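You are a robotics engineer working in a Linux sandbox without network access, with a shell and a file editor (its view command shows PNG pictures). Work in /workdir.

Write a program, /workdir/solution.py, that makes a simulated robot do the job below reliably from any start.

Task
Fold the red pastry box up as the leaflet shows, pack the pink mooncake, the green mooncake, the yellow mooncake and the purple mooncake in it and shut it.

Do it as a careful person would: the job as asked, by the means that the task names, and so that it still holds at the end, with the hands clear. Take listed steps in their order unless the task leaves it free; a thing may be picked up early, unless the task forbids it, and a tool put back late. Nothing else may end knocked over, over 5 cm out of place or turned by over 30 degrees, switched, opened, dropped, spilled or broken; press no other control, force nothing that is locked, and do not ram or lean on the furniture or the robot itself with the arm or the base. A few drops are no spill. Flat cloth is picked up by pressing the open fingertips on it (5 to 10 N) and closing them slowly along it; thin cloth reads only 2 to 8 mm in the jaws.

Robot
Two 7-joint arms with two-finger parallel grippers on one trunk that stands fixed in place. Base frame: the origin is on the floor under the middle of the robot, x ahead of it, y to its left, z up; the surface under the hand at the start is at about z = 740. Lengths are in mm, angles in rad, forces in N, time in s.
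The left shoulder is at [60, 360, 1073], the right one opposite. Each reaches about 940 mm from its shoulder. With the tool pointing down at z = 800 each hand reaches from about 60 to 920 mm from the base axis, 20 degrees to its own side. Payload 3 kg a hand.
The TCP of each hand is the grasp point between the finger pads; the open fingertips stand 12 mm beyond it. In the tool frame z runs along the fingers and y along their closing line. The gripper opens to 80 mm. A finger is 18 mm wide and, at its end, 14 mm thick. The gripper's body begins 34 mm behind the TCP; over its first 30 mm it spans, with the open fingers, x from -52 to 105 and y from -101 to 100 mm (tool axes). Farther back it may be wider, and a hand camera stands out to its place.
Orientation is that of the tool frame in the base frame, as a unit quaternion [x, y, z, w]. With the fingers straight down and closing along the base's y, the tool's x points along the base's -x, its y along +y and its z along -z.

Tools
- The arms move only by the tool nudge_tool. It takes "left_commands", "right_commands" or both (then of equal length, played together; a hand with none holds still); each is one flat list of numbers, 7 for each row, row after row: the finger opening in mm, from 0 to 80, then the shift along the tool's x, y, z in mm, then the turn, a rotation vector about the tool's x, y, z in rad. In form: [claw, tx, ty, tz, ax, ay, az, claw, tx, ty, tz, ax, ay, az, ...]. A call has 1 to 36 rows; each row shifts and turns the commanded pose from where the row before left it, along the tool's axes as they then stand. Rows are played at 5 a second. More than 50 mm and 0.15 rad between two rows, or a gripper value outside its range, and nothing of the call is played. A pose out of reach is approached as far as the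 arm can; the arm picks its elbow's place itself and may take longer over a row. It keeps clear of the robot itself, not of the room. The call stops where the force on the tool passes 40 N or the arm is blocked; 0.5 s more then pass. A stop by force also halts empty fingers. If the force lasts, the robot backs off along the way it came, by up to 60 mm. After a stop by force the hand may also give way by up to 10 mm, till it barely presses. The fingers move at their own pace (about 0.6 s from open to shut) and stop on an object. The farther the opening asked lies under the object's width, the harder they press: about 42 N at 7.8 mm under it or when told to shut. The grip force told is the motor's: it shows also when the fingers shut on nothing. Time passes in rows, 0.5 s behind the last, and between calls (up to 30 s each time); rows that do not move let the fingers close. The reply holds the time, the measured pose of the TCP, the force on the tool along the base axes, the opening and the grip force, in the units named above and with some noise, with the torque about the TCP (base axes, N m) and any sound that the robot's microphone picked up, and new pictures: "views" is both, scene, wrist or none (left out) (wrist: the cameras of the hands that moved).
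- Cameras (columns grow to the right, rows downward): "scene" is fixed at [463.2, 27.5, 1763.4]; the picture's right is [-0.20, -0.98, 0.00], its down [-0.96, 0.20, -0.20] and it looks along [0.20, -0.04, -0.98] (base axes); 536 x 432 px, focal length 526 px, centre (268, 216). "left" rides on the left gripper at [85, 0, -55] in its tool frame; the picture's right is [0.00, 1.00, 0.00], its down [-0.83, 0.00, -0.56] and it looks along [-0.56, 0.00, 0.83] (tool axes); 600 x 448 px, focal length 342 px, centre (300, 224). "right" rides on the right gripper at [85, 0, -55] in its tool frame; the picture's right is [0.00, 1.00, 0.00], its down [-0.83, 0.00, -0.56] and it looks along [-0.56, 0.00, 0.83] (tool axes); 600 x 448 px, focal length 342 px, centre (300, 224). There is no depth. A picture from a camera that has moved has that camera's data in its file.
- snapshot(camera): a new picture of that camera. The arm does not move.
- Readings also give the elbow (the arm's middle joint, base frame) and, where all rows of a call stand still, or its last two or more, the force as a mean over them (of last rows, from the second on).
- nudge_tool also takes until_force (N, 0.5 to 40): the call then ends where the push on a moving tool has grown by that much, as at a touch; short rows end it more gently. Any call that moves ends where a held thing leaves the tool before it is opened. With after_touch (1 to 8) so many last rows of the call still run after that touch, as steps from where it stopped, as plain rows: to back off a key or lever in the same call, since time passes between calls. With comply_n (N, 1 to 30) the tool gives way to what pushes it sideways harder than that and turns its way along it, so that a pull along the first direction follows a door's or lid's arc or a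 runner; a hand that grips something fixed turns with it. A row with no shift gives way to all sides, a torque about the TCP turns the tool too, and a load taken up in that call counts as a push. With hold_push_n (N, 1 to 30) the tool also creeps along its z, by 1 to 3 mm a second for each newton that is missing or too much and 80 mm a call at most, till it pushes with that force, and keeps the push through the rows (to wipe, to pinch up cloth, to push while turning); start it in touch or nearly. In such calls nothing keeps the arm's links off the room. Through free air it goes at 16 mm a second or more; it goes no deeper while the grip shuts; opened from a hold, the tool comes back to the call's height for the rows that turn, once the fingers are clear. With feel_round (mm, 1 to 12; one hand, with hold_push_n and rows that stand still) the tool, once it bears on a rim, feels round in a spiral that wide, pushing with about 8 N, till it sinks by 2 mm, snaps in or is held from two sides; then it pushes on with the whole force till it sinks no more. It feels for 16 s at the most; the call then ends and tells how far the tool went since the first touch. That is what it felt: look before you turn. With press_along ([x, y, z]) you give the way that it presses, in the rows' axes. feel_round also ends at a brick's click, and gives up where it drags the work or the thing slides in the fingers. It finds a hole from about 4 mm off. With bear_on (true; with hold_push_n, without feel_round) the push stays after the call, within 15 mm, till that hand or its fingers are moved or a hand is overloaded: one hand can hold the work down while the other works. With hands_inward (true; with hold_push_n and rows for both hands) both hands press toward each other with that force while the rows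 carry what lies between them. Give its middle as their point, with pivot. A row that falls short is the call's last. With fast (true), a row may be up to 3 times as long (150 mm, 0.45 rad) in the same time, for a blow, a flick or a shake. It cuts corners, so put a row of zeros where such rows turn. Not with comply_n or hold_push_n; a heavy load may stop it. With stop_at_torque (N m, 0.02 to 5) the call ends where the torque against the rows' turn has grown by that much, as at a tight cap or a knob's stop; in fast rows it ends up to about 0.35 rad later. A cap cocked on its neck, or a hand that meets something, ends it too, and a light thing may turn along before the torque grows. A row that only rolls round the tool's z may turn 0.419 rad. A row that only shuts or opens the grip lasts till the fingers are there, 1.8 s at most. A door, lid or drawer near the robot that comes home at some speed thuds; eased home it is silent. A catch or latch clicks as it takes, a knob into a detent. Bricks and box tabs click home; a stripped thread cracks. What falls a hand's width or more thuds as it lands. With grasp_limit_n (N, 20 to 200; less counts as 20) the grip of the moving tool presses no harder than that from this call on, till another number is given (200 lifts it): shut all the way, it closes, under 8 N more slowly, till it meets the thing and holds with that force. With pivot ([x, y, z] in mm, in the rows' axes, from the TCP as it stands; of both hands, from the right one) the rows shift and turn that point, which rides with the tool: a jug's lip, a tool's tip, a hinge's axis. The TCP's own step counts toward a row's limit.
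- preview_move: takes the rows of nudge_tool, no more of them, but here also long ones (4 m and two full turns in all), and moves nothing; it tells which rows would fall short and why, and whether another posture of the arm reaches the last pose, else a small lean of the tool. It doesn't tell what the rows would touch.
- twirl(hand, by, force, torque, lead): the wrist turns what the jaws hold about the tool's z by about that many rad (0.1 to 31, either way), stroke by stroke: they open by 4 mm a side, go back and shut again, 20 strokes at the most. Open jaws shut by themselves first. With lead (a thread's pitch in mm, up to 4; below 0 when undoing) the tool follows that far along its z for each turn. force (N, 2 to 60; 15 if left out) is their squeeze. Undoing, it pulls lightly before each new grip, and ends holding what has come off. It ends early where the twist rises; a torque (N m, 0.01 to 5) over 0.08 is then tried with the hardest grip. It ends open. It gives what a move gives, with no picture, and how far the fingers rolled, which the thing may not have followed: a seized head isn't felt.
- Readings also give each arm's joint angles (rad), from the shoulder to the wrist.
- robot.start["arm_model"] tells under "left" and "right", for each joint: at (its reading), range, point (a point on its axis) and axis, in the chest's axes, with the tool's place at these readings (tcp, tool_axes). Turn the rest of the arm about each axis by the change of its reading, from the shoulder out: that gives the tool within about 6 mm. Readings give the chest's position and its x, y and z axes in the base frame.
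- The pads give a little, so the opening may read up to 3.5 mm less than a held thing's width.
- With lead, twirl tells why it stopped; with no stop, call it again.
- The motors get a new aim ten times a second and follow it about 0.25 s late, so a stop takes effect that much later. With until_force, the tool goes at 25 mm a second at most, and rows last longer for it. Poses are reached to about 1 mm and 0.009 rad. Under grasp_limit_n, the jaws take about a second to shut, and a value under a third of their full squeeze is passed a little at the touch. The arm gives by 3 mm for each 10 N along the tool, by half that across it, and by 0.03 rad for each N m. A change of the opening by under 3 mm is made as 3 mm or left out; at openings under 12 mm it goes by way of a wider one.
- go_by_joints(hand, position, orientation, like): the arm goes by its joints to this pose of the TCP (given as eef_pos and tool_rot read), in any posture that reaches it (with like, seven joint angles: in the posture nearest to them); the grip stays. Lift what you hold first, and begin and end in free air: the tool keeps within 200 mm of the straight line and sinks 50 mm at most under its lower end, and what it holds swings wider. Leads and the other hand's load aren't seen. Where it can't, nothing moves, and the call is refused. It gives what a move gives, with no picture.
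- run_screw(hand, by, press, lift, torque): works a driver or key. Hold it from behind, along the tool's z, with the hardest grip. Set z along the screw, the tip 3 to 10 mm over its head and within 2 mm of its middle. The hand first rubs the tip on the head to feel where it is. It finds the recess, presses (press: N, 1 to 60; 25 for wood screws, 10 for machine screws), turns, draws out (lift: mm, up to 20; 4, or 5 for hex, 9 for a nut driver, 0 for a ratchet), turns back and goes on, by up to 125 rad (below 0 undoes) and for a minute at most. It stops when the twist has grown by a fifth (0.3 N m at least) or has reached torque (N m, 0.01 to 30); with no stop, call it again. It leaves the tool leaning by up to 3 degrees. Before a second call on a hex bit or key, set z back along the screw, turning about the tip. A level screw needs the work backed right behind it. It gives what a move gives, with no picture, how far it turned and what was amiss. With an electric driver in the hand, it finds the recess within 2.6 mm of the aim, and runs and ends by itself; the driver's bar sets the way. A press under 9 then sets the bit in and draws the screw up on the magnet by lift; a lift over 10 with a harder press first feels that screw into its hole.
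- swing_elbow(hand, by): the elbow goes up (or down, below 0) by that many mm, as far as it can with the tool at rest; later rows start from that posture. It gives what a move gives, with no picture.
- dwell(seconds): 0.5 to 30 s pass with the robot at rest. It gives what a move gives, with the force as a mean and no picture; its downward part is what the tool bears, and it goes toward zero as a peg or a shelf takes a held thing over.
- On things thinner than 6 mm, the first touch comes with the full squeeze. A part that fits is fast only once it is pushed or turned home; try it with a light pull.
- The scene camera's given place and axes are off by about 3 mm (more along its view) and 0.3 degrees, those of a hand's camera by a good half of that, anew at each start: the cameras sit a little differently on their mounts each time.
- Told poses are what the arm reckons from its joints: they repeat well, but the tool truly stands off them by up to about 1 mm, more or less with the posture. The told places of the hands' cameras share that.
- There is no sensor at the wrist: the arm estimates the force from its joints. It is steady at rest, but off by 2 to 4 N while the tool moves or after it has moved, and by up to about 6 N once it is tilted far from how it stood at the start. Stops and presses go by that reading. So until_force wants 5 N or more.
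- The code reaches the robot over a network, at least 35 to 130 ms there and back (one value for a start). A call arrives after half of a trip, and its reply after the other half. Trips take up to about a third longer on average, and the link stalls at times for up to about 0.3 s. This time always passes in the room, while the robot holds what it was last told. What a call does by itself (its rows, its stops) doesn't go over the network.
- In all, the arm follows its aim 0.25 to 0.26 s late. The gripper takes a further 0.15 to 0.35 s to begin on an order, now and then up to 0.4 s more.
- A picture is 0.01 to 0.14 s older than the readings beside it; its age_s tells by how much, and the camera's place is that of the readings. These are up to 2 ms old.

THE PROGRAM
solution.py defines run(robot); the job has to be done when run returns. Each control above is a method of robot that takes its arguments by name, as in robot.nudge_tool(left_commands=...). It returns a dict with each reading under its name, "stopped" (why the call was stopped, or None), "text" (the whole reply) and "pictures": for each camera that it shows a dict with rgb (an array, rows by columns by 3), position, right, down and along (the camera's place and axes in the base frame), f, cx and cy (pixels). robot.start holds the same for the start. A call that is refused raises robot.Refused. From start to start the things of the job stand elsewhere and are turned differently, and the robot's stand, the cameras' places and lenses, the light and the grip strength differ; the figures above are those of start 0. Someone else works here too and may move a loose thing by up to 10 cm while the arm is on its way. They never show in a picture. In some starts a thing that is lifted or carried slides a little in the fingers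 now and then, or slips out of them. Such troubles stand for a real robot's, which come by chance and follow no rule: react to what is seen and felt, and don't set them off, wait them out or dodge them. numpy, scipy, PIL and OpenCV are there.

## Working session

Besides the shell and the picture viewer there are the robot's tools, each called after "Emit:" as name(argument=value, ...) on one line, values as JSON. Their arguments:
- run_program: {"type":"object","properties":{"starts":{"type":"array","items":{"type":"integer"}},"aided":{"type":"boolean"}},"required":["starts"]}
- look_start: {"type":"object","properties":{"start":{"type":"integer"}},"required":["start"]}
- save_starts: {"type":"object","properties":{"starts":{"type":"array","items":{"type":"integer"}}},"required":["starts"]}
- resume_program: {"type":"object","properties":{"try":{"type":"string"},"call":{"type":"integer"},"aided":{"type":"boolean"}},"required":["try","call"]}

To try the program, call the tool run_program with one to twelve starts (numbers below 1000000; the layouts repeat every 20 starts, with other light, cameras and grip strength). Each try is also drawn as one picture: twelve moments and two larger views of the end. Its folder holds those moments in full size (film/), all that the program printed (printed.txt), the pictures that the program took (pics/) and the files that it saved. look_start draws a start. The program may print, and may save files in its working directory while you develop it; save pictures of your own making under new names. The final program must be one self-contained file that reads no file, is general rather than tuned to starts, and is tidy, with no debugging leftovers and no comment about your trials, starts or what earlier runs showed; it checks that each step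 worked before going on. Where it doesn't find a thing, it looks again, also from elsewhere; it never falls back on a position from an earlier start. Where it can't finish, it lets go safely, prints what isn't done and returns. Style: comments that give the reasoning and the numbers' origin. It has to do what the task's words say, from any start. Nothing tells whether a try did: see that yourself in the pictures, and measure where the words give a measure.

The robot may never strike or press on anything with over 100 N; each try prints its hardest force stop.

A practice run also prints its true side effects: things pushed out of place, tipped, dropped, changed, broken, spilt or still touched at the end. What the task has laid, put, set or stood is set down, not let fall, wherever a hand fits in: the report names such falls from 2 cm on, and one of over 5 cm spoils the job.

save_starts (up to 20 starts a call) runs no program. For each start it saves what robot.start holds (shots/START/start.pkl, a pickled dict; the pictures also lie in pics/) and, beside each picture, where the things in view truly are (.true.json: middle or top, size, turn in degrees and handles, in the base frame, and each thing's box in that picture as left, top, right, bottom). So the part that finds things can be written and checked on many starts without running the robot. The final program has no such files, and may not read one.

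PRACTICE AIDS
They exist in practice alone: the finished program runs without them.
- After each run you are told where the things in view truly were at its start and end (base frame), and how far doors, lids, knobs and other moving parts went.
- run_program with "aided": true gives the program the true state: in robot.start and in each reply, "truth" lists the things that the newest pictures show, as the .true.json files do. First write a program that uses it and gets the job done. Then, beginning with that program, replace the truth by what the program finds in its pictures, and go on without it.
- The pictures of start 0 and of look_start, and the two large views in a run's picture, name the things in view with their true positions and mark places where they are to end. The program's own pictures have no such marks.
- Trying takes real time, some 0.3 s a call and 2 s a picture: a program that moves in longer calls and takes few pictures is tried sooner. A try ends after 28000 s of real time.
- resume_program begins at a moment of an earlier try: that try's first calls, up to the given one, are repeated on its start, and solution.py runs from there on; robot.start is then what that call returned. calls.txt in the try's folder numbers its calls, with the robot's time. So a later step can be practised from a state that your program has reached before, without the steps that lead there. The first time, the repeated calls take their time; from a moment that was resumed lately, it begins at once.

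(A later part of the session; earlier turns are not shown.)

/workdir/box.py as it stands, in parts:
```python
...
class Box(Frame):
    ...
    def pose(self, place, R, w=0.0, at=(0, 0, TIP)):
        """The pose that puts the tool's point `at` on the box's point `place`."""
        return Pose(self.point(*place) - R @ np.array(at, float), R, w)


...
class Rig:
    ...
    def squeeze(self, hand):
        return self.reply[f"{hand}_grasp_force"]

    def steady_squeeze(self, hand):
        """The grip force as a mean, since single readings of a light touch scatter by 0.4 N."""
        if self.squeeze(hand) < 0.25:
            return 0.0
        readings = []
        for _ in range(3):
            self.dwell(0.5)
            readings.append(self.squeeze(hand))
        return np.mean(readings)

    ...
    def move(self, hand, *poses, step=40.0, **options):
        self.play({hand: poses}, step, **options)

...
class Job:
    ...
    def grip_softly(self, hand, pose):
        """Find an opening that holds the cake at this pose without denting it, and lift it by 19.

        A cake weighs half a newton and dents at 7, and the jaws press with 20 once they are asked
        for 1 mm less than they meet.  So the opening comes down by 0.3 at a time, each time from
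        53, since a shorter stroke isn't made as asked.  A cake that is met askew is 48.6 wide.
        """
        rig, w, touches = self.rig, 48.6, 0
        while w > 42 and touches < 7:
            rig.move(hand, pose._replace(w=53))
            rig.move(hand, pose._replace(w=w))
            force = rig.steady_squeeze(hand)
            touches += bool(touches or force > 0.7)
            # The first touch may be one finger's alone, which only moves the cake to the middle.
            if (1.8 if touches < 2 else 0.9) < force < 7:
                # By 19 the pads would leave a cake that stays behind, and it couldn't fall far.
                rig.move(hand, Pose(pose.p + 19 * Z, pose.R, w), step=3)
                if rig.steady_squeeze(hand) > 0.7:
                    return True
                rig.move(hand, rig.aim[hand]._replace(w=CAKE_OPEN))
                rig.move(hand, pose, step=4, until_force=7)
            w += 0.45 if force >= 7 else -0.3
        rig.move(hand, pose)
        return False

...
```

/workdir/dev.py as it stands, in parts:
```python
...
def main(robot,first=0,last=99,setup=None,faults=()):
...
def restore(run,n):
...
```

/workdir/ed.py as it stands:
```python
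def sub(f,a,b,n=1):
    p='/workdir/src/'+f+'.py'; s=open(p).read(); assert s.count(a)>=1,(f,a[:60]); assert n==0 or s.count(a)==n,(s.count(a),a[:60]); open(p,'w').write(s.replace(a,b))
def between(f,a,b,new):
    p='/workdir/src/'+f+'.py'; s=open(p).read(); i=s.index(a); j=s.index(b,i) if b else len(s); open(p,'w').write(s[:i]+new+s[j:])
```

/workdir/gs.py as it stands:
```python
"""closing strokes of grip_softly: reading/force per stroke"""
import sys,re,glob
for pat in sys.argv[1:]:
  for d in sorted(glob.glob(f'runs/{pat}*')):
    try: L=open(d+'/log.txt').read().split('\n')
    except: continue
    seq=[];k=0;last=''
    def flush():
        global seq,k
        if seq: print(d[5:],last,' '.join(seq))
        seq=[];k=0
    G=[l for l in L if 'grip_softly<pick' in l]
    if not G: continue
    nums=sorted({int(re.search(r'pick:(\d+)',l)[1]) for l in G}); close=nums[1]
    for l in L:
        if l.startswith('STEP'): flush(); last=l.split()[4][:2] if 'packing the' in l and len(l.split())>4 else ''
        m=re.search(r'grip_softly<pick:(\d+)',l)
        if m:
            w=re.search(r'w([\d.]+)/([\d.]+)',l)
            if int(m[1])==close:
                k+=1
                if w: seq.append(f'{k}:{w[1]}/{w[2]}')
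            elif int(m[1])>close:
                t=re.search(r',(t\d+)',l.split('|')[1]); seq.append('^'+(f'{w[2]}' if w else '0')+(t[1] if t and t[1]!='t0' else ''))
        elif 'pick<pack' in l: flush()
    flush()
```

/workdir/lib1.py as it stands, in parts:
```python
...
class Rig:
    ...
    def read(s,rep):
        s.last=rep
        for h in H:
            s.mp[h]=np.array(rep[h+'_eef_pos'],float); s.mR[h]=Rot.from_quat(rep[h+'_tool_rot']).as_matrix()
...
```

```bash
cd /workdir && grep -l "def steady_squeeze" src/*.py && python3 - <<'E'
from ed import *
import glob,os
f=[os.path.basename(p)[:-3] for p in glob.glob('src/*.py') if 'def steady_squeeze' in open(p).read()][0]
sub(f,'''        if self.squeeze(hand) < 0.25:
            return 0.0
''','''        # No touch needs no mean, and a squeeze that dents must not be kept up for one.
        if not 0.25 <= self.squeeze(hand) < 7:
            return self.squeeze(hand)
''')
sub('f_pack','''        for 1 mm less than they meet.  So the opening comes down by 0.3 at a time, each time from
        53, since a shorter stroke isn't made as asked.  A cake that is met askew is 48.6 wide.
        """
        rig, w, touches = self.rig, 48.6, 0
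        while w > 42 and touches < 7:
            rig.move(hand, pose._replace(w=53))
''','''        for 1 mm less than they meet.  So the opening comes down by 0.3 at a time, each time from
        well above, since a short stroke isn't made as asked.  Met askew, a cake is up to 52 wide.
        """
        rig, w, touches = self.rig, 51.3, 0
        while w > 42 and touches < 7:
            rig.move(hand, pose._replace(w=max(w + 4, 53)))
''')
sub('f_pack','''            touches += bool(touches or force > 0.7)
''','''            # A cake that is still askew may turn out of a light hold, so such touches don't count.
            touches += bool(touches or force > 0.7 and w < 47.5)
''')
E
./mk; grep -A28 "def grip_softly" box.py; cat > solution.py <<'E'
import sys; sys.path.insert(0,'/workdir')
import dev
def run(robot): dev.main(robot,13,15,setup=dev.restore('105_start301',429))
E
```

```text
src/c_rig.py
    def grip_softly(self, hand, pose):
        """Find an opening that holds the cake at this pose without denting it, and lift it by 19.

        A cake weighs half a newton and dents at 7, and the jaws press with 20 once they are asked
        for 1 mm less than they meet.  So the opening comes down by 0.3 at a time, each time from
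        well above, since a short stroke isn't made as asked.  Met askew, a cake is up to 52 wide.
        """
        rig, w, touches = self.rig, 51.3, 0
        while w > 42 and touches < 7:
            rig.move(hand, pose._replace(w=max(w + 4, 53)))
            rig.move(hand, pose._replace(w=w))
            force = rig.steady_squeeze(hand)
            # A cake that is still askew may turn out of a light hold, so such touches don't count.
            touches += bool(touches or force > 0.7 and w < 47.5)
            # The first touch may be one finger's alone, which only moves the cake to the middle.
            if (1.8 if touches < 2 else 0.9) < force < 7:
                # By 19 the pads would leave a cake that stays behind, and it couldn't fall far.
                rig.move(hand, Pose(pose.p + 19 * Z, pose.R, w), step=3)
                if rig.steady_squeeze(hand) > 0.7:
                    return True
                rig.move(hand, rig.aim[hand]._replace(w=CAKE_OPEN))
                rig.move(hand, pose, step=4, until_force=7)
            w += 0.45 if force >= 7 else -0.3
        rig.move(hand, pose)
        return False

    def check_held(self, colour):
        """See the cake between the fingers, or else feel it there; returns the picture."""
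        rig, hand = self.rig, self.carrier
```

Emit:
resume_program(try="105_start301", call=429, aided=true)

```text
start 301: the program ran to its end; ended at 973 s after 141 calls; force stops 0; side effects: none; picture: runs/108_start301/film.png
truly, at the start (base frame, mm): red pastry box middle [600.0, 194.0, 750.0], turned 180.0 degrees; pink mooncake middle [524.0, 447.0, 760.0], turned -27.0 degrees; red pastry box inside top [600.0, 192.0, 752.0], turned 180.0 degrees; green mooncake middle [560.0, -279.0, 760.0], turned 144.0 degrees; yellow mooncake middle [780.0, 358.0, 756.0], turned 86.0 degrees; purple mooncake middle [707.0, -256.0, 760.0], turned 60.0 degrees; red pastry box right front ear middle [498.0, 301.0, 750.0], turned to -0.0 degrees (shut 90.0, open 0.0); red pastry box front wall middle [601.0, 302.0, 750.0], turned to -0.0 degrees (shut 90.0, open 0.0); red pastry box wall top middle [601.0, 332.0, 750.0], turned to -0.0 degrees (shut 90.0, open 0.0); red pastry box right side middle [497.0, 194.0, 750.0], turned to -0.0 degrees (shut 90.0, open 0.0); red pastry box lid flap middle [600.0, -116.0, 750.0], turned to 0.0 degrees (shut 90.0, open 0.0); red pastry box inner wall middle [601.0, 361.0, 750.0], turned to 0.0 degrees (shut 90.0, open 0.0); red pastry box lid middle [600.0, -18.0, 750.0], turned to 0.0 degrees (shut 90.0, open 0.0); red pastry box left lid wing middle [693.0, -21.0, 750.0], turned to 0.0 degrees (shut 90.0, open 0.0); red pastry box left front ear middle [704.0, 301.0, 750.0], turned to -0.0 degrees (shut 90.0, open 0.0); red pastry box right lid wing middle [508.0, -21.0, 750.0], turned to 0.0 degrees (shut 90.0, open 0.0)
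truly, at the end (base frame, mm): red pastry box middle [521.0, 206.0, 750.0], turned -180.0 degrees; pink mooncake middle [549.0, 231.0, 763.0], turned -41.0 degrees; red pastry box inside top [521.0, 204.0, 752.0], turned -180.0 degrees; green mooncake middle [552.0, 174.0, 763.0], turned -171.0 degrees; yellow mooncake middle [494.0, 231.0, 763.0], turned 89.0 degrees; purple mooncake middle [496.0, 175.0, 763.0], turned 147.0 degrees; red pastry box wall top middle [521.0, 284.0, 804.0], turned to 89.8 degrees (shut 90.0, open 0.0); red pastry box front wall middle [521.0, 287.0, 777.0], turned to 89.5 degrees (shut 90.0, open 0.0); red pastry box lid flap middle [522.0, -88.0, 771.0], turned to 72.8 degrees (shut 90.0, open 0.0); red pastry box right side middle [445.0, 205.0, 777.0], turned to 90.7 degrees (shut 90.0, open 0.0); red pastry box right lid wing middle [452.0, -9.0, 771.0], turned to 96.6 degrees (shut 90.0, open 0.0); red pastry box left side middle [597.0, 206.0, 777.0], turned to 91.4 degrees (shut 90.0, open 0.0); red pastry box left lid wing middle [593.0, -9.0, 771.0], turned to 93.2 degrees (shut 90.0, open 0.0); red pastry box lid middle [522.0, -6.0, 750.0], turned to -0.0 degrees (shut 90.0, open 0.0); red pastry box right back ear middle [474.0, 128.0, 777.0], turned to 91.8 degrees (shut 90.0, open 0.0); red pastry box left back ear middle [568.0, 129.0, 776.0], turned to 92.8 degrees (shut 90.0, open 0.0)
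truly, parts that move: red pastry box right front ear turns from 90 (shut) to 0 (open) degrees: -0 at the start, -46.6 to 145.9 on the way, 89.6 at the end; red pastry box front wall turns from 90 (shut) to 0 (open) degrees: -0 at the start, -0.3 to 90.7 on the way, 89.5 at the end; red pastry box wall top turns from 90 (shut) to 0 (open) degrees: -0 at the start, -0 to 97.7 on the way, 89.8 at the end; red pastry box right side turns from 90 (shut) to 0 (open) degrees: -0 at the start, -0 to 153.7 on the way, 90.7 at the end; red pastry box lid flap turns from 90 (shut) to 0 (open) degrees: 0 at the start, -0.1 to 128.8 on the way, 72.8 at the end; red pastry box inner wall turns from 90 (shut) to 0 (open) degrees: 0 at the start, 0 to 109.9 on the way, 89.4 at the end; red pastry box lid turns from 90 (shut) to 0 (open) degrees: 0 at the start, -2.8 to 4.3 on the way, -0 at the end; red pastry box left lid wing turns from 90 (shut) to 0 (open) degrees: 0 at the start, 0 to 159 on the way, 93.2 at the end
```

```bash
cd /workdir && cp final_104.py solution.py; python3 gs.py 108; ./ck 108
```

```text
108_start301 ye 8:49.0/1.1 9:49.0/0.6 10:48.4/1.5 11:48.7/0.8 12:48.1/1.9 13:47.0/4.3 ^4.8t12
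108_start301 pu 19:46.1/1.1 20:44.4/4.9 ^5.3
runs/108_start301
DONE
;G F-2 w47.0/4.8 ye775,t12;P F0 w47.0/5.2 ye829,t12;T F-1 w47.0/5.0 ye829,t12;S F1 w47.0/4.8 ye774,t13;S F1 w46.7/4.1 ye766,t8;S F-1 ye763,t0;S F-1 
G F-4 w44.4/5.3 pu779,t0;P F-3 w44.4/5.3 pu832,t0;T F-2 w44.4/5.3 pu831,t0;S F-1 w44.4/4.9 pu777,t0;S F-1 w44.4/4.8 pu767,t0;S F-1 pu763,t0;S F-2 ;
```

```bash
cd /workdir && cat runs/104_start305/printed.txt; wc -l runs/104_start305/calls.txt; tail -75 runs/104_start305/calls.txt | awk '{printf "%s:%s:%s ", $1,$2,substr($4,1,4)}'; echo; grep "^STEP 1[1-4]" runs/105_start305/log.txt; ls runs/104_start305/pics | tail -50 | tr '\n' ' '; cat cc.py
```

```text
packing the yellow mooncake: the yellow mooncake has moved
packing the yellow mooncake: the left hand did not get where it was sent
packing the yellow mooncake: the left hand did not get where it was sent
packing the yellow mooncake: the left hand did not get where it was sent
Not done: packing the yellow mooncake, packing the purple mooncake, checking the mooncakes, the back wall, shutting the lid
433 runs/104_start305/calls.txt
359:675.0:nudg 360:675.9:nudg 361:677.0:dwel 362:678.0:dwel 363:679.1:dwel 364:680.0:nudg 365:685.6:nudg 366:686.7:dwel 367:687.7:dwel 368:688.8:dwel 369:689.9:nudg 370:691.5:nudg 371:692.5:dwel 372:693.6:dwel 373:694.6:dwel 374:696.6:nudg 375:697.6:dwel 376:698.7:dwel 377:699.8:dwel 378:701.1:nudg 379:701.2:snap 380:704.8:nudg 381:704.9:snap 382:705.0:snap 383:707.3:nudg 384:708.7:nudg 385:709.8:nudg 386:711.6:nudg 387:715.1:nudg 388:715.2:snap 389:715.3:snap 390:718.5:nudg 391:718.6:snap 392:718.7:snap 393:723.5:nudg 394:727.7:nudg 395:727.7:snap 396:729.6:nudg 397:729.7:snap 398:731.4:nudg 399:732.2:nudg 400:733.7:nudg 401:735.3:nudg 402:736.4:nudg 403:740.6:nudg 404:740.6:snap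 405:740.8:snap 406:745.6:nudg 407:750.0:nudg 408:751.5:nudg 409:753.4:nudg 410:754.3:nudg 411:755.8:nudg 412:756.6:nudg 413:760.9:nudg 414:761.0:snap 415:761.1:snap 416:766.0:nudg 417:770.4:nudg 418:772.0:nudg 419:772.7:nudg 420:774.3:nudg 421:776.0:nudg 422:776.9:nudg 423:781.3:nudg 424:781.3:snap 425:781.5:snap 426:786.3:nudg 427:791.1:nudg 428:792.7:nudg 429:794.2:nudg 430:795.0:nudg 431:796.6:nudg 432:797.3:nudg 433:802.3:nudg 
STEP 11 packing the pink mooncake call 278
STEP 12 packing the green mooncake call 335
STEP 13 packing the yellow mooncake call 387
STEP 14 packing the purple mooncake call 441
331_left.json 331_left.png 368_left.json 368_left.png 370_left.json 370_left.png 371_scene.json 371_scene.png 377_left.json 377_left.png 378_right.json 378_right.png 380_left.json 380_left.png 381_right.json 381_right.png 384_right.json 384_right.png 386_right.json 386_right.png 424_right.json 424_right.png 426_right.json 426_right.png 427_scene.json 427_scene.png 433_left.json 433_left.png 434_right.json 434_right.png 436_left.json 436_left.png 437_right.json 437_right.png 440_left.json 440_left.png 442_left.json 442_left.png 449_left.json 449_left.png 450_right.json 450_right.png 460_left.json 460_left.png 461_right.json 461_right.png 470_left.json 470_left.png 471_right.json 471_right.png import re,sys
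def compact(f,a,b):
    o=[];last=0
    for l in open(f):
        m=re.match(r'(\d+) ([\d.]+) s (\w+)',l)
        if not m: continue
        n,t=int(m[1]),float(m[2])
        if a<=n<=b: o.append((f"|{n}:" if m[3]=='snapshot' and o and not o[-1].endswith('S') else '')+({'n':'%.1f'%(t-last),'d':'D','s':'S','g':'G'}[m[3][0]]))
        last=t
    print(' '.join(o).replace('D D D','DDD'))
compact(f'/workdir/runs/{sys.argv[1]}/calls.txt',int(sys.argv[2]),int(sys.argv[3]))
```

```bash
cd /workdir && cat > solution.py <<'E'
import sys; sys.path.insert(0,'/workdir')
import dev
def run(robot): dev.main(robot,13,setup=dev.restore('105_start305',390))
E
```

```text
(no output)
```

Emit:
resume_program(try="104_start305", call=402, aided=true)

```text
start 305: the program ran to its end; ended at 1018 s after 192 calls; force stops 0; side effects: none; picture: runs/109_start305/film.png
truly, at the start (base frame, mm): red pastry box middle [562.0, 80.0, 750.0], turned -179.0 degrees; pink mooncake middle [520.0, 307.0, 760.0], turned -91.0 degrees; red pastry box inside top [562.0, 79.0, 752.0], turned -179.0 degrees; green mooncake middle [597.0, -290.0, 760.0], turned 36.0 degrees; yellow mooncake middle [818.0, 183.0, 751.0], turned -34.0 degrees; purple mooncake middle [698.0, -333.0, 760.0], turned 116.0 degrees; red pastry box lid flap middle [568.0, -229.0, 750.0], turned to 0.0 degrees (shut 90.0, open 0.0); red pastry box left lid wing middle [659.0, -132.0, 750.0], turned to 0.0 degrees (shut 90.0, open 0.0); red pastry box lid middle [566.0, -131.0, 750.0], turned to 0.0 degrees (shut 90.0, open 0.0); red pastry box left front ear middle [662.0, 190.0, 750.0], turned to -0.0 degrees (shut 90.0, open 0.0); red pastry box wall top middle [559.0, 218.0, 750.0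], turned to -0.0 degrees (shut 90.0, open 0.0); red pastry box front wall middle [559.0, 188.0, 750.0], turned to -0.0 degrees (shut 90.0, open 0.0); red pastry box inner wall middle [558.0, 248.0, 750.0], turned to 0.0 degrees (shut 90.0, open 0.0); red pastry box left side middle [665.0, 82.0, 750.0], turned to -0.0 degrees (shut 90.0, open 0.0); red pastry box right lid wing middle [474.0, -136.0, 750.0], turned to 0.0 degrees (shut 90.0, open 0.0); red pastry box left back ear middle [667.0, -25.0, 750.0], turned to 0.0 degrees (shut 90.0, open 0.0)
truly, at the end (base frame, mm): red pastry box wall top middle [542.0, 156.0, 803.0], turned to 94.1 degrees (shut 90.0, open 0.0); red pastry box lid flap middle [542.0, 148.0, 780.0], turned to 87.2 degrees (shut 90.0, open 0.0); red pastry box front wall middle [542.0, 159.0, 777.0], turned to 89.5 degrees (shut 90.0, open 0.0); red pastry box inner wall middle [542.0, 152.0, 777.0], turned to 85.1 degrees (shut 90.0, open 0.0); red pastry box lid middle [545.0, 70.0, 803.0], turned to 92.6 degrees (shut 90.0, open 0.0); red pastry box right lid wing middle [473.0, 71.0, 782.0], turned to 90.1 degrees (shut 90.0, open 0.0); red pastry box right side middle [468.0, 74.0, 777.0], turned to 90.2 degrees (shut 90.0, open 0.0); red pastry box left lid wing middle [615.0, 76.0, 782.0], turned to 95.4 degrees (shut 90.0, open 0.0); red pastry box left side middle [620.0, 80.0, 777.0], turned to 91.4 degrees (shut 90.0, open 0.0); red pastry box back wall middle [548.0, -5.0, 777.0], turned to 87.9 degrees (shut 90.0, open 0.0); maple pastry board middle [564.0, -14.0, 744.0], turned -89.0 degrees; pastry box leaflet middle [889.0, -101.0, 873.0], turned -101.0 degrees
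truly, parts that move: red pastry box lid flap turns from 90 (shut) to 0 (open) degrees: 0 at the start, -0.1 to 129.5 on the way, 87.2 at the end; red pastry box left lid wing turns from 90 (shut) to 0 (open) degrees: 0 at the start, 0 to 163.2 on the way, 95.4 at the end; red pastry box lid turns from 90 (shut) to 0 (open) degrees: 0 at the start, -5.4 to 92.6 on the way, 92.6 at the end; red pastry box left front ear turns from 90 (shut) to 0 (open) degrees: -0 at the start, -11.9 to 144.3 on the way, 89.6 at the end; red pastry box wall top turns from 90 (shut) to 0 (open) degrees: -0 at the start, -0 to 97.7 on the way, 94.1 at the end; red pastry box front wall turns from 90 (shut) to 0 (open) degrees: -0 at the start, -3.6 to 90.6 on the way, 89.5 at the end; red pastry box inner wall turns from 90 (shut) to 0 (open) degrees: 0 at the start, 0 to 110 on the way, 85.1 at the end; red pastry box left side turns from 90 (shut) to 0 (open) degrees: -0 at the start, -0 to 149.5 on the way, 91.4 at the end
```

```bash
cd /workdir && cp final_104.py solution.py; python3 gs.py 109; ./ck 109; grep -v "grip_softly\|dwell" runs/109_start305/log.txt | head -40 | cut -c1-170
```

```text
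109_start305 ye 17:46.3/1.6 19:46.0/1.8 ^1.6
109_start305 pu 15:46.9/0.8 18:46.3/1.2 ^1.1
runs/109_start305
DONE
;G F-1 w46.0/1.6 ye770,t0;P F-2 w46.0/1.5 ye829,t0;T F-1 w46.0/1.3 ye828,t24;S F-1 w46.0/1.0 ye772,t24;S F0 w45.8/1.0 ye763,t0;S F0 ;S F-1 
G F-2 w46.3/1.1 pu778,t0;P F-2 w46.3/1.2 pu831,t0;T F-1 w46.3/1.2 pu833,t0;S F-2 w46.3/1.1 pu776,t0;S F0 w46.3/0.6 pu765,t0;S F0 ;S F-1 ;
STEP 13 packing the yellow mooncake call 390
391 travel<side_views:664 t741 l e-1,0,0 F1,1,0 r e0,0,0 F-1,-2,0 | IW=90 WT=90 FW=90 lW=96 rW=95 rFE=90 lFE=90 FL=73 rS=90 box=544,71,750,182,t0 pi=570,96,763,t0 gr=573,
392 side_views<overview:952 t0 left | 
393 side_views<overview:952 t0 right | 
FIT moved 2.6 err 0.6,-1.5,0.0 
394 travel<pick:664 t747 r e0,0,0 F0,0,0 | rBE=93 lS=91
395 travel<pick:664 t752 l e-1,1,-2 F0,1,0 | lBE=94
396 pick<pack:1415 t0 left | 
397 travel<pick:664 t754 l e0,0,0 F1,0,0 | 
398 pick<pack:1415 t0 left | 
399 pick<pack:1425 t757 l e0,0,0 F0,0,0 | 
451 pick<pack:1429 t816 l e0,0,0 F0,-1,-2 w46.0/1.5 | ye=882,217,829,t0
452 check_held<pick:1461 t0 left | 
453 travel<pack:664 t820 l e0,0,1 F0,0,-1 w46.0/1.3 | ye=517,93,828,t24
454 check_held<pack:1461 t0 left | 
455 pack:1496 t0 scene | 
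FIT moved 0.4 err 0.6,-1.2,0.1 
456 set_down<pack:1473 t822 l e-1,0,0 F0,0,-1 w46.0/1.0 | ye=516,93,772,t24
457 set_down<pack:1474 t824 l e0,0,1 F0,0,0 w45.8/1.0 | ye=518,92,763,t0
458 set_down<pack:1475 t825 l e0,0,1 F1,0,0 | 
459 set_down<pack:1477 t826 l e-1,-1,0 F1,0,-1 | 
460 travel<side_views:664 t830 l e0,0,0 F0,0,0 r e0,0,-1 F0,-1,0 | 
461 side_views<overview:952 t0 left | 
462 side_views<overview:952 t0 right | 
FIT moved 0.1 err 0.7,-1.6,0.0 
STEP 14 packing the purple mooncake call 462
463 travel<side_views:664 t832 l e0,0,0 F0,0,0 r e1,0,0 F-1,-2,0 | 
464 side_views<overview:952 t0 left | 
465 side_views<overview:952 t0 right | 
FIT moved 0.1 err 0.7,-1.5,0.0 
466 travel<pick:664 t838 l e-1,-1,1 F0,0,-1 | 
467 travel<pick:664 t842 r e0,-1,1 F0,0,-1 | 
468 pick<pack:1415 t0 right | 
469 travel<pick:664 t844 r e0,0,0 F0,0,0 | 
470 pick<pack:1415 t0 right | 
471 pick<pack:1425 t846 r e0,0,0 F-1,-1,1 | 
521 pick<pack:1429 t907 r e1,0,-1 F0,-1,-2 w46.3/1.2 | pu=698,-333,831,t0
522 check_held<pick:1461 t0 right | 
523 travel<pack:664 t912 r e-1,1,1 F0,0,-1 w46.3/1.2 | pu=517,40,833,t0
524 check_held<pack:1461 t0 right | 
```

```bash
cd /workdir; cmp solution.py final_104.py; grep -n "IW=\|WT=" runs/109_start305/log.txt | cut -c1-190; echo; ./st 109_start305 17 80 | cut -c1-190
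```

```text
2:391 travel<side_views:664 t741 l e-1,0,0 F1,1,0 r e0,0,0 F-1,-2,0 | IW=90 WT=90 FW=90 lW=96 rW=95 rFE=90 lFE=90 FL=73 rS=90 box=544,71,750,182,t0 pi=570,96,763,t0 gr=573,43,763,t0 ye=883,2
186:563 raise_lid<shut:1597 t975 (l e1,-1,5 F1,-4,12 r e1,0,1 F1,-4,2 | IW=85 WT=95 LID=9 box=545,73,751,182,t0 pi=571,99,763,t0 gr=574,46,763,t0

/workdir/runs/109_start305
STEP 17 shutting the lid call 547
548 travel<pin:664 t958 l e-1,0,-1 F0,-1,-2 r e0,0,0 F0,0,1 | 
549 hold<pin:688 t959 l e0,-1,0 F0,0,0 | 
550 hold<pin:691 t960 l e0,-1,5 F-3,-3,14 | 
551 hold<pin:693 t961 l e2,0,8 F0,0,21 | 
FIT moved 2.0 err 0.2,0.4,0.2 
553 travel<raise_lid:664 t963 (l e2,0,8 F0,0,20 r e0,0,-1 F0,-1,0 | 
554 travel<raise_lid:664 t966 (l e2,0,8 F0,-1,20 r e1,0,0 F0,-3,1 | 
555 raise_lid<shut:1577 t966 (l e2,0,8 F0,-1,20 r e0,0,0 F0,-3,1 | 
556 raise_lid<shut:1577 t967 (l e2,0,8 F-1,-1,20 r e0,1,1 F0,-4,1 | 
557 raise_lid<shut:1577 t968 (l e2,0,8 F0,-1,20 r e0,0,1 F0,-4,1 | 
558 raise_lid<shut:1577 t968 (l e2,0,8 F0,-1,21 r e0,0,1 F0,-3,0 | 
559 raise_lid<shut:1577 t969 (l e2,0,8 F0,-1,20 r e0,0,1 F0,-3,1 | 
560 raise_lid<shut:1577 t970 (l e2,0,8 F-1,-1,20 r e0,0,1 F0,-3,1 | 
561 raise_lid<shut:1577 t971 (l e2,0,8 F0,-1,20 r e0,0,1 F1,-3,0 | 
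562 raise_lid<shut:1577 t972 (l e2,0,8 F0,-1,20 r e0,-1,1 F1,-7,1 | 
563 raise_lid<shut:1597 t975 (l e1,-1,5 F1,-4,12 r e1,0,1 F1,-4,2 | IW=85 WT=95 LID=9 box=545,73,751,182,t0 pi=571,99,763,t0 gr=574,46,763,t0
564 raise_lid<shut:1600 t978 (l e1,-1,5 F0,-3,12 r e1,0,2 F0,-5,1 | LID=48 BW=91
565 raise_lid<shut:1603 t982 (l e1,-1,5 F1,-5,11 r e0,0,1 F1,-3,1 | 
566 raise_lid<shut:1604 t983 (l e1,-1,5 F1,-4,10 r e1,0,1 F1,-2,2 | 
567 raise_lid<shut:1607 t985 (l e1,-1,5 F2,-4,9 r e0,0,2 F0,-4,2 | LID=54
568 lower_lid<shut:1626 t988 l e0,-1,0 F0,-1,-3 | box=544,75,750,182,t0 ye=518,95,763,t0 pu=519,43,763,t0
569 lower_lid<shut:1627 t989 r e1,1,1 F0,-2,3 | LID=67 box=544,78,750,182,t0 pi=570,103,763,t0 gr=573,49,763,t0
570 lower_lid<shut:1629 t993 l e0,-1,0 F-1,4,-1 | FL=117
571 lower_lid<shut:1630 t994 l e0,0,0 F0,2,-2 r e0,-1,1 F0,-2,3 | FL=115 LID=75
572 lower_lid<shut:1632 t995 r e1,-1,2 F-1,-3,4 | FL=121 LID=78
573 lower_lid<shut:1633 t998 l e1,0,1 F1,-2,-2 | FL=96
574 lower_lid<shut:1634 t1000 r e0,0,1 F0,1,1 | FL=88 LID=92
575 dwell<lower_lid:590 t1004 | 
576 lower_lid<shut:1636 t1006 r e0,0,1 F0,0,0 | BW=88
577 lower_lid<shut:1637 t1007 r e0,0,1 F0,0,0 | 
578 dwell<shut:590 t1013 | 
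579 travel<top_views:664 t1017 l e1,-1,0 F1,0,-1 r e0,0,-1 F0,1,0 | 
FIT moved 3.8 lid 102
DONE
```

```bash
cd /workdir && sed -n '/def back_wall/,$p' box.py
```

```text
    def back_wall(self):
        """Break the back wall's crease in, lifting the lid by its near wing; it then stays raised."""
        rig = self.rig

        def at(angle, w, r=124):
            # The grip lies r from the crease and 27 up the wing.  The wrist turns along only half
            # way, or it would meet the other arm.
            place = (2 - WING_U, END_V + r * cos(angle) - 27 * sin(angle),
                     1.5 + r * sin(angle) + 27 * cos(angle))
            return self.box.pose(place, self.box.tool((0, 1), (0, -angle / 2)), w, (0, 0, 3))

        rear, front, now = self.box.rear, self.box.front, self.box.angles["back wall"]
        # The crease is stiff enough to tip the whole tray up, so the tray is held down beside it.
        rig.travel({front: self.wall_hold(30), rear: at(now, 24, 123)}, clear=100)
        rig.pinch(front)
        rig.move(front, self.wall_hold(z=37), step=2)
        rig.pinch(rear)
        rig.move(rear, *[at(a, 0) for a in np.linspace(now, 54, 15)])
        rig.dwell(3)
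        rig.move(rear, at(54, 20))
        rig.move(rear, at(54, 20, 170))
        rig.travel({rear: self.lookout(rear)})
        rig.unpinch(front)
        self.expect({"back wall": 15})
        self.overview(creases=["back wall"])
        if self.box.angles["back wall"] < 10:
            raise Trouble("the back wall does not stay up")

    def raise_lid(self):
        """Feel for the lid's end from behind, push the back wall upright and the lid over."""
        rig, hand = self.rig, self.box.rear
        # The fingertip passes 23 under the lid's end; lower than at 16 the camera meets the board.
        seen = max(self.box.angles["back wall"], 16)
        first, z = END_V + (WALL + LID) * cos(seen) + 8, (WALL + LID) * sin(seen) - 22
        rig.travel({hand: self.behind_lid(310, 170, 10)})
        rig.travel({hand: self.behind_lid(first + 2.5, z, 38)}, clear=0)
        # A low lid is pushed end on and holds the finger back; a higher one just rides up on it.
        for v in np.arange(first, first - 28, -2.5):
            rig.move(hand, self.behind_lid(v, z, 38))
            held_back = rig.give(hand) @ self.box.v
            if held_back > 1.5:
                break
        # The end touches the finger's slanting back, `up` from its tip and 207.5 from the crease.
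        tip, finger = np.array([v + held_back - END_V, z - 1.5]), np.array([sin(38), cos(38)])
        up = -tip @ finger + np.sqrt((tip @ finger) ** 2 - tip @ tip + 207.5 ** 2)
        start = np.degrees(np.arctan2(*(tip + up * finger)[::-1]))

        def at(wall, bend, r, lean):
            """The fingertip r along the lid, the back wall at `wall` and the lid bent by `bend`."""
            lid = wall + bend
            slope = max(lid, 90 - lean)
            return self.behind_lid(
                END_V + WALL * cos(wall) + LID * cos(lid) + 1.5 * sin(lid) - (LID - r) * cos(slope),
                1.5 + WALL * sin(wall) + LID * sin(lid) - 1.5 * cos(lid) - (LID - r) * sin(slope), lean)

        # The finger slides down the lid as it rises, so that the wall goes up before the lid bends.
        walls = np.linspace(start, 90, 16)[1:]
        radii = np.interp(walls, [start, max(start, 60), 88], [LID - up, 128, 96])
        rig.move(hand, *[at(a, min(8, a - start + 3), r, np.interp(a, [45, 75], [38, 48]))
                         for a, r in zip(walls, radii)])
        self.expect({"back wall": 50, "lid": 25})
        rig.move(hand, *[at(90, bend, 96, np.interp(bend, [20, 50], [48, 40]))
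                         for bend in range(11, 51, 3)])
        # The hand leans less than the lid while it opens, so that one finger passes over the crease.
        rig.move(hand, self.by_front_finger(on_lid(40, 87), 40, 0))
        rig.move(hand, *[self.by_front_finger(on_lid(40, 87 - 3 * k), 40 - 1.6 * k, 16 * k)
                         for k in (1, 2, 3, 4, 5, 5)])
        closing = (40, 6), (40, 4), (38, 2), (35, 1.5), (33, 1)
        rig.move(hand, *[self.clamp(ajar, gap) for ajar, gap in closing], step=5)

    def catch_lid(self):
        """Come from behind with open jaws and sweep a lid that has sprung open into the clamp."""
        hand, (p, R, w) = self.box.rear, self.clamp(33, 1)
        # In the clamp the gripper's body reaches to v = -14.
        behind = self.box.shape()["lid"][:, 1].max() + 40
        self.rig.travel({hand: Pose(p + behind * self.box.v, R, w)}, clear=150)
        self.rig.move(hand, Pose(p, R, w), step=5)

    def lower_lid(self):
        """One finger presses the lid down and its mate keeps the back wall up, while the other hand
        tucks the flap in."""
        rig, box, clamp = self.rig, self.box, self.clamp
        rear, front = box.rear, box.front

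        def tucking(v, z):
            return box.pose((0, v, z), box.tool((0, -1), (0, -38)), 60, (-FINGER_HALF, 0, TIP))

        rig.move(front, self.rim_hold(61), tucking(-100, 80), tucking(-112, 90), step=10)
        rig.move(rear, *[clamp(ajar) for ajar in np.linspace(31, 20, 6)])
        # At 20 the flap's end hangs just over the front wall: it is pushed in and goes down behind it.
        rig.move(front, tucking(-85, 88), tucking(-65, 84), step=4)
        rig.play({front: [tucking(-65 - 0.65 * k, 84 - 3.1 * k) for k in range(1, 6)],
                  rear: [clamp(20 - 1.3 * k) for k in range(1, 6)]})
        rig.move(rear, clamp(12), clamp(10.5), clamp(9.5))
        rig.move(front, tucking(-82, 72), tucking(-115, 85), step=6)
        rig.move(rear, *[clamp(ajar) for ajar in np.linspace(8, -1.8, 8)])
        rig.dwell(4)
        rig.move(rear, clamp(0, 2), clamp(3, 4), step=2)
        rig.move(rear, rig.raised(rear, 75), step=5)

    def shut(self):
        self.pin(self.box.front, self.rim_hold, 22)
        if self.box.angles["lid"] < 15:
            self.raise_lid()
        else:
            self.catch_lid()
        self.lower_lid()
        self.expect({"back wall": 88, "lid": 92, "flap": 87})
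        self.rig.dwell(5)
        self.look(HANDS, ["lid"])
        if self.box.angles["lid"] < 85:
            self.expect({"flap": 74})
            raise Trouble("the lid does not stay shut")

    # --- the whole

    def let_go(self):
        """Take both hands off the work, last the one that holds it down.  A cake stays held."""
        rig = self.rig
        for hand in sorted(HANDS, key=lambda h: rig.force(h)[2]):
            with suppress(Trouble):
                if hand == self.carrier:
                    rig.move(hand, rig.raised(hand, CARRY_Z), step=12)
                else:
                    rig.withdraw(hand)

    def give_up(self):
        """Put a cake that is still held back where it was taken, and clear the hands."""
        with suppress(Trouble):
            if self.carrier:
                p, R, _ = self.taken_at
                self.rig.travel({self.carrier: Pose(p + 70 * Z, R, self.rig.aim[self.carrier].w)})
                self.set_down(self.taken_at)
        with suppress(Trouble):
            self.rig.travel({h: self.parked(h) for h in HANDS}, clear=120)

    def steps(self):
        """Each step's name, what does it, and the creases that a mishap in it leaves in doubt."""
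        yield "looking the table over", self.survey, []
        for side, name in SIDE_NAME.items():
            yield f"the {name} side wall", partial(self.side_wall, side), [f"{name} wall"]
        for end, name in ((-1, "front"), (1, "back")):
            yield f"the {name} ears", partial(self.ears, end), [f"near {name} ear", f"far {name} ear"]
        yield "the front wall", self.front_wall, ["front wall"]
        yield "setting the back ears", self.set_back_ears, []
        for side, name in SIDE_NAME.items():
            yield f"the {name} lid wing", partial(self.wing, side), [f"{name} wing"]
        yield "the lid's flap", self.lid_flap, ["flap"]
        yield "placing the box for packing", self.room_to_pack_and_shut, []
        for colour in CAKES:
            yield f"packing the {colour} mooncake", partial(self.pack, colour), []
        yield "checking the mooncakes", self.check_packing, []
        yield "the back wall", self.back_wall, ["back wall"]
        yield "shutting the lid", self.shut, ["back wall"]

    def attempt(self, name, step, creases):
        """Do a step; after a mishap it starts again, with a fresh look at how things stand."""
        for mishaps in range(4):
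            try:
                if mishaps and creases:
                    self.refit(self.side_views() + self.top_views(), creases)
                step()
                return True
            except Trouble as trouble:
                print(f"{name}: {trouble}")
                self.let_go()
        return False


def run(robot):
    job = Job(robot)
    steps = list(job.steps())
    for done, step in enumerate(steps):
        if not job.attempt(*step):
            job.give_up()
            print("Not done:", ", ".join(name for name, *_ in steps[done:]))
            return
    print("The box is folded, packed and shut.")
```

```bash
cd /workdir && for d in runs/*; do [ -f $d/log.txt ] || continue; awk -v d=${d#runs/} '/^STEP/{s=$2} s>=6 && /(IW|WT)=/ && prev>=6 {o=o" ["s":"$1" "$2; for(i=1;i<=NF;i++) if($i~/^(IW|WT)=/) o=o" "$i; o=o"]"} /^[0-9]/{prev=s} /^STEP 17/{sh=1} END{if(sh) print d, o}' $d/log.txt; done | cut -c1-220 | tail -70
```

```text
099_start141 
099_start142  [17:500 raise_lid<shut:1557 IW=89 WT=90]
099_start144 
099_start145 
099_start147 
099_start148 
099_start159 
102_start130 
102_start132 
102_start148 
102_start211 
105_start301 
105_start305 
105_start308 
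109_start305  [17:563 raise_lid<shut:1597 IW=85 WT=95]
```

```bash
cd /workdir && grep -n "def rim_hold" -A12 box.py; grep -n "def pin(" -A22 box.py; sed -n '/def front_wall/,/def set_back_ears/p' box.py; sed -n 1,60p box.py
```

```text
1304:    def rim_hold(self, z=RIM + 1.5):
1305-        """The front hand on the front wall's top, leaning out of the other hand's and the lid's way."""
1306-        return self.box.pose((0, -79, z), self.box.tool((0, -1), (0, -45)), 60, (FINGER_HALF, 0, TIP))
1307-
1308-    def set_back_ears(self):
1309-        """Pinch each back ear toward its wall, so that it rests inside where the back wall comes."""
1310-        rig = self.rig
1311-
1312-        def at(side, inside, gap, outer=86, z=28):
1313-            """One finger outside the wall at u = outer, the other one `gap` from the wall."""
1314-            return self.box.pose((side * (outer + SIDE_U - gap) / 2, EAR_V + FINGER_HALF - inside, z),
1315-                                 self.box.tool((0, 1)), outer - SIDE_U + gap)
1316-
1026:    def pin(self, hand, pose, force, sideways=(0, 0), back=0, creases=()):
1027-        """Hold the card down at `pose()`, and let the other hand look where it lies then."""
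1028-        other = HANDS[1 - HANDS.index(hand)]
1029-        p, R, w = pose()
1030-        self.rig.travel({hand: Pose(p + 15 * Z, R, w), other: self.lookout(other, back=back)},
1031-                        clear=100)
1032-        self.rig.hold(hand, pose(), force, self.box.way(*sideways))
1033-        self.refit([self.rig.view(other)], creases)
1034-        if np.linalg.norm(pose().p - p) > 8:
1035-            raise Trouble("the box is not where it was")
1036-
1037-    def feel_edge(self, hand, at, expected, force):
1038-        """Lay the fingertip on the board and lean it on the card's edge with about this force.
1039-
1040-        `at(s, z)` is the pose with the fingertip s inside the crease.  Returns how far inside of
1041-        `expected` the edge lies, and the z at which the tip just clears the board; None if the
1042-        finger meets no edge, as under a panel that stands open.
1043-        """
1044-        rig = self.rig
1045-        rig.travel({hand: at(expected - 6, 6)})
1046-        rig.move(hand, at(expected - 6, 4), at(expected - 6, 2), at(expected - 6, 2))
1047-        # The board is hard, and a fingertip that strikes or rubs it jolts the arm: so the tip comes
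1048-        # down slowly, only to learn the height, and then keeps 0.7 above it.
    def front_wall(self):
        """Raise the front wall, turn its inner half down over the ears and press the tabs home."""
        rig, at = self.rig, self.along_box

        def holding(w=0, z=43):
            # Inside the tray there is no room, so the rear hand takes the far wall by its rim.
            return self.box.pose((SIDE_U, 58, z), self.box.tool((0, 1), (0, 40)), w, (0, 0, 6))

        self.make_room(lambda: [(self.box.rear, holding()), (self.box.front, at(INNER_END_V - 6, 0)),
                                (self.box.front, at(-33, 14, 40))], [(0, INNER_END_V)])
        rear, front = self.box.rear, self.box.front
        rig.travel({rear: holding(30), front: self.lookout(front)}, clear=100)
        rig.pinch(rear)
        rig.move(rear, holding(z=38), step=2)
        self.refit([rig.view(front)])
        # The wall only rests upright if its inner half is caught in the tray already.
        caught = self.box.angles["front wall"] > 75
        if caught:
            rig.travel({front: self.astride(60, 30)})
            rig.move(front, self.astride(14, 30), step=6)
        elif self.box.angles["inner wall"] > 30:
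            self.right_front_wall()
        else:
            self.lift_front_wall()
        # Between jaws that are less open, the springy wall would cling and lift the tray.
        rig.free_at[front] = 70
        if not caught:
            # One finger keeps the wall up from outside while the other takes the inner half down.
            self.expect({"front wall": 48, "wall top": 52, "inner wall": 62})
            rig.move(front, at(-37.5, 25, 40), at(-33, 14, 40), step=6)
        rig.move(front, *[self.by_front_finger((-83, 14), 0, w) for w in np.repeat((26, 19, 12), 3)])
        # The inner wall's edge scrapes over the floor, which takes up to 20 N.
        rig.pinch(front, 3 * CARD, force=30)
        # The front wall's top pulls the side walls upright by their ears, so they are set free.
        rig.unpinch(rear)
        self.expect({c: 90 for c in CREASES if "front" in c or c in ("wall top", "inner wall")})
        self.seat_tabs()
        self.look(HANDS, ["front wall"])
        if abs(self.box.angles["front wall"] - 90) > 8:
            raise Trouble("the front wall's tabs did not take")

    def lift_front_wall(self):
        """Take the front wall up by the inner wall's end, and tip that half over the tray."""
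        rig, hand, at = self.rig, self.box.front, self.along_box

        def lift(angles):
            felt = self.feel_edge(hand, at, INNER_END_V, 5)
            if felt is None:
                raise Trouble("the front wall's end is not where it was seen")
            # The radius is 4 short of the panels' length, so that the finger keeps leaning on them.
            arc, (off, z) = [(a, 106 - a / 30) for a in angles], felt
            rig.move(hand, *[at(off - END_V - r * cos(a), z + r * sin(a)) for a, r in arc])

        _, end_v, end_z = self.box.shape()["inner wall"][0]
        if end_z < 24:
            # The finger takes the flat end along by friction alone and can lose it.  A first lift
            # leaves the end some 10 off the board, which gives the second one a sure hold.
            # More than 5 N would curl the three panels up instead of lifting them as one.
            lift([*range(2, 31, 2), *[30] * 10, 22, 14, 6])
            rig.move(hand, at(INNER_END_V - 10, 10))
            lift(range(2, 73, 2))
        else:
            # An end that stands open is met from outside, 14 below it.
            r, now = np.hypot(END_V + end_v, end_z) - 14, np.degrees(np.arctan2(end_z, -END_V - end_v))
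            arc = [(-END_V - r * cos(a), r * sin(a)) for a in np.linspace(min(now, 72) - 8, 72, 20)]
            rig.travel({hand: at(min(end_v, arc[0][0]) - 35, arc[0][1])}, clear=130)
            rig.move(hand, *[at(*place) for place in arc], step=8)
        if likeliest([rig.view(hand)], self.box, "front wall").angles["front wall"] < 35:
            raise Trouble("the front wall slipped off the finger")
        # Upright, the wall stops at the ears and its upper half tips inward.
        rig.move(hand, at(-102, 84), *[at(-82, 83, 40)] * 3, at(-66, 77, 40), at(-56, 68, 40),
                 at(-37.5, 61, 40), step=8)

    def right_front_wall(self):
        """Push a wall that has sprung out of the tray upright; the hand leans, to pass over its top."""
        def behind(angle, lean=42, w=76):
            return self.by_front_finger((-END_V - 44 * cos(angle) - 2 * sin(angle),
                                         1.5 + 44 * sin(angle) - 2 * cos(angle)), -lean, w)

        hand = self.box.front
        self.rig.travel({hand: self.by_front_finger((-142, 26), -42, 76)})
        self.rig.move(hand, *[behind(angle) for angle in range(33, 88, 6)], step=6)
        self.rig.move(hand, *[behind(87, 42 * k, 40 + 36 * k) for k in np.linspace(1, 0, 13)])

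    def seat_tabs(self):
        """Drive the inner wall's two tabs into their slots; they click at about 20 N."""
        rig, hand = self.rig, self.box.front

        def bear_down(w, force):
            for z in np.arange(7.5, -7, -1.5):
                rig.move(hand, self.astride(z, w), step=2)
                if rig.force(hand)[2] > force:
                    break
            rig.move(hand, self.astride(14, w), step=4)

        rig.heard = ""
        for force in (26, 29, 31):
            # Pinched, the tabs stand over their slots and are drawn in; then, with the jaws a
            # little open, the palm presses the wall's top level.
            rig.pinch(hand, 3 * CARD)
            bear_down(0, force)
            rig.move(hand, self.astride(14, 14))
            bear_down(14, force)
            if rig.heard.count("click") >= 2:
                break
        rig.move(hand, self.astride(14, rig.free_at[hand]))
        rig.move(hand, self.astride(90, rig.free_at[hand]), step=20)

    def rim_hold(self, z=RIM + 1.5):
        """The front hand on the front wall's top, leaning out of the other hand's and the lid's way."""
        return self.box.pose((0, -79, z), self.box.tool((0, -1), (0, -45)), 60, (FINGER_HALF, 0, TIP))

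    def set_back_ears(self):
"""Fold the red pastry box, pack the four mooncakes in it and shut it.

Lengths are in mm, forces in N and angles in degrees unless a name says otherwise.

Most places are given in the box's frame: its origin lies on the board under the middle of the
box's floor, u runs across the blank away from the robot, v along it toward the lid, z up.  The
hand on the lid's side is the "rear" hand, the other one the "front" hand.  As a rule one hand
holds the card down while the other folds it.
"""
from collections import namedtuple
from contextlib import suppress
from functools import partial
from itertools import product

import cv2
import numpy as np
from scipy.spatial import cKDTree
from scipy.spatial.transform import Rotation

HANDS = ("left", "right")
CAKES = ("pink", "green", "yellow", "purple")
Z = np.array([0.0, 0.0, 1.0])

# The room: the task gives the table's height, the rest is the size of the things on it.
TABLE_Z = 740.0
BOARD_Z = 749.0
BOARD_HALF = np.array([160.0, 380.0])
CAKE_RADIUS, CAKE_HEIGHT = 23.5, 22.0
CARD = 3.0
LEAFLET_HALF, LEAFLET_HEIGHT, LEAFLET_SLOPE = 210.0, 265.0, 0.51  # an A3 sheet that leans back by 27

# The gripper, from the robot's description: the tips stand 12 beyond the TCP, and a finger is 18
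# wide and, pad included, 13.5 thick at its tip.
TIP, FINGER_HALF, FINGER = 12.0, 9.0, 13.5
SHOULDER = {"left": np.array([60.0, 360.0, 1073.0]), "right": np.array([60.0, -360.0, 1073.0])}
# The arm gives 3 mm for 10 N along the tool; pads and card add a little.
STIFFNESS = 2.6
# The lightest grip on offer.  It holds card well, and lets it slide in the jaws at some 25 N.
CARD_GRIP, NO_GRIP_LIMIT = 20.0, 200.0


class Trouble(Exception):
    """Something that keeps the present step from being finished."""


def sin(degrees):
    return np.sin(np.radians(degrees))


def cos(degrees):
    return np.cos(np.radians(degrees))


def unit(vector):
    return np.asarray(vector, float) / np.linalg.norm(vector)


def turned(rotvec_rad):
    return Rotation.from_rotvec(np.asarray(rotvec_rad, float)).as_matrix()
```

View /workdir/runs/109_start305/film.png

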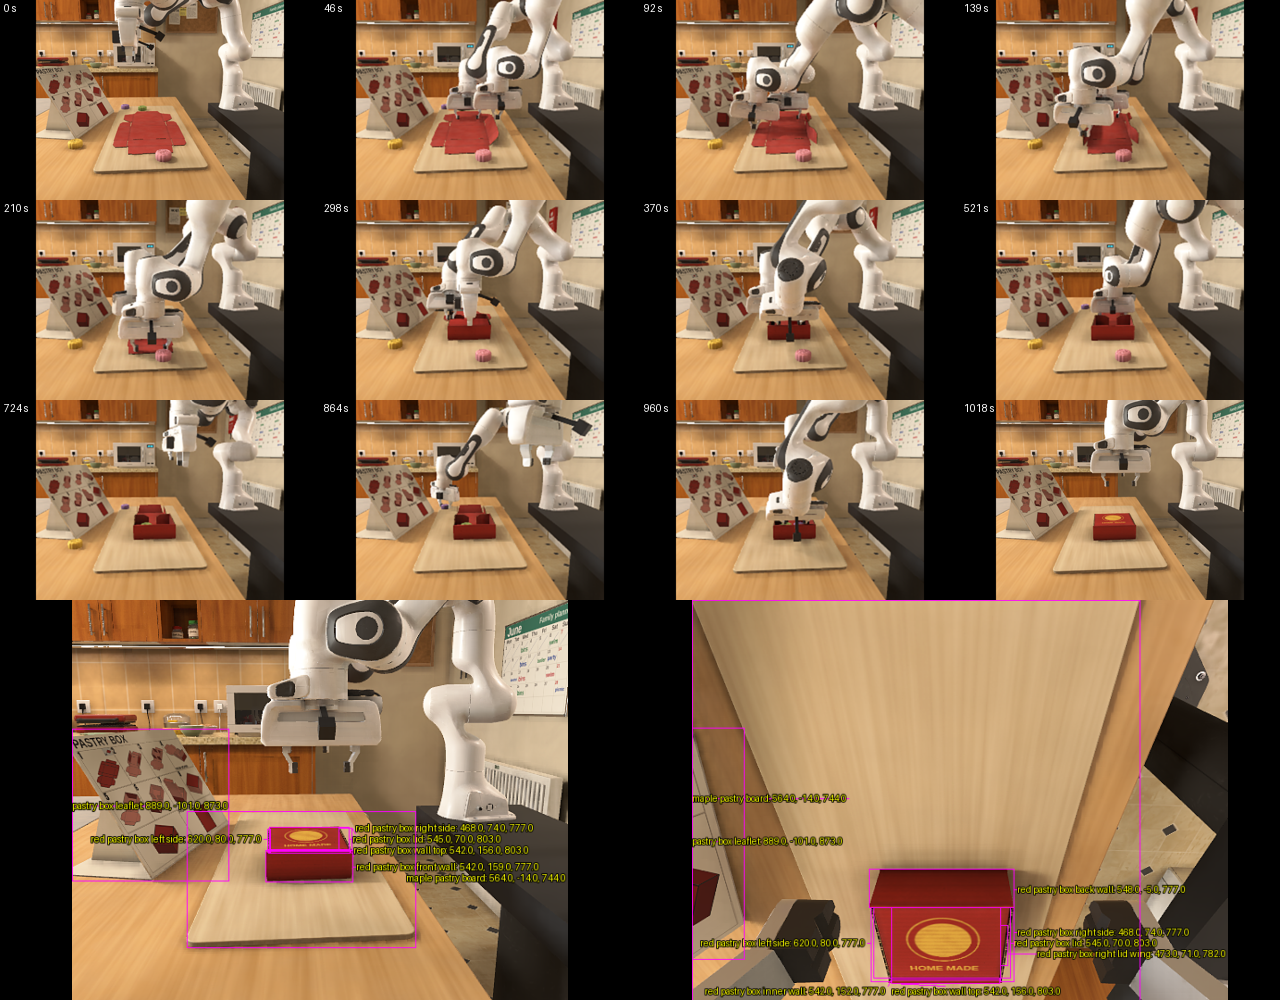

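```bash
cd /workdir && ./mk; python3 -m pyflakes box.py; awk '{if(length>m)m=length}END{print m}' box.py; cp box.py final_110.py; rm -rf src_110; cp -r src src_110; cp box.py solution.py; grep -n "open(\|import \|/workdir" solution.py
```

```text
104
10:from collections import namedtuple
11:from contextlib import suppress
12:from functools import partial
13:from itertools import product
15:import cv2
16:import numpy as np
17:from scipy.spatial import cKDTree
18:from scipy.spatial.transform import Rotation
python3.13: No module named pyflakes
```

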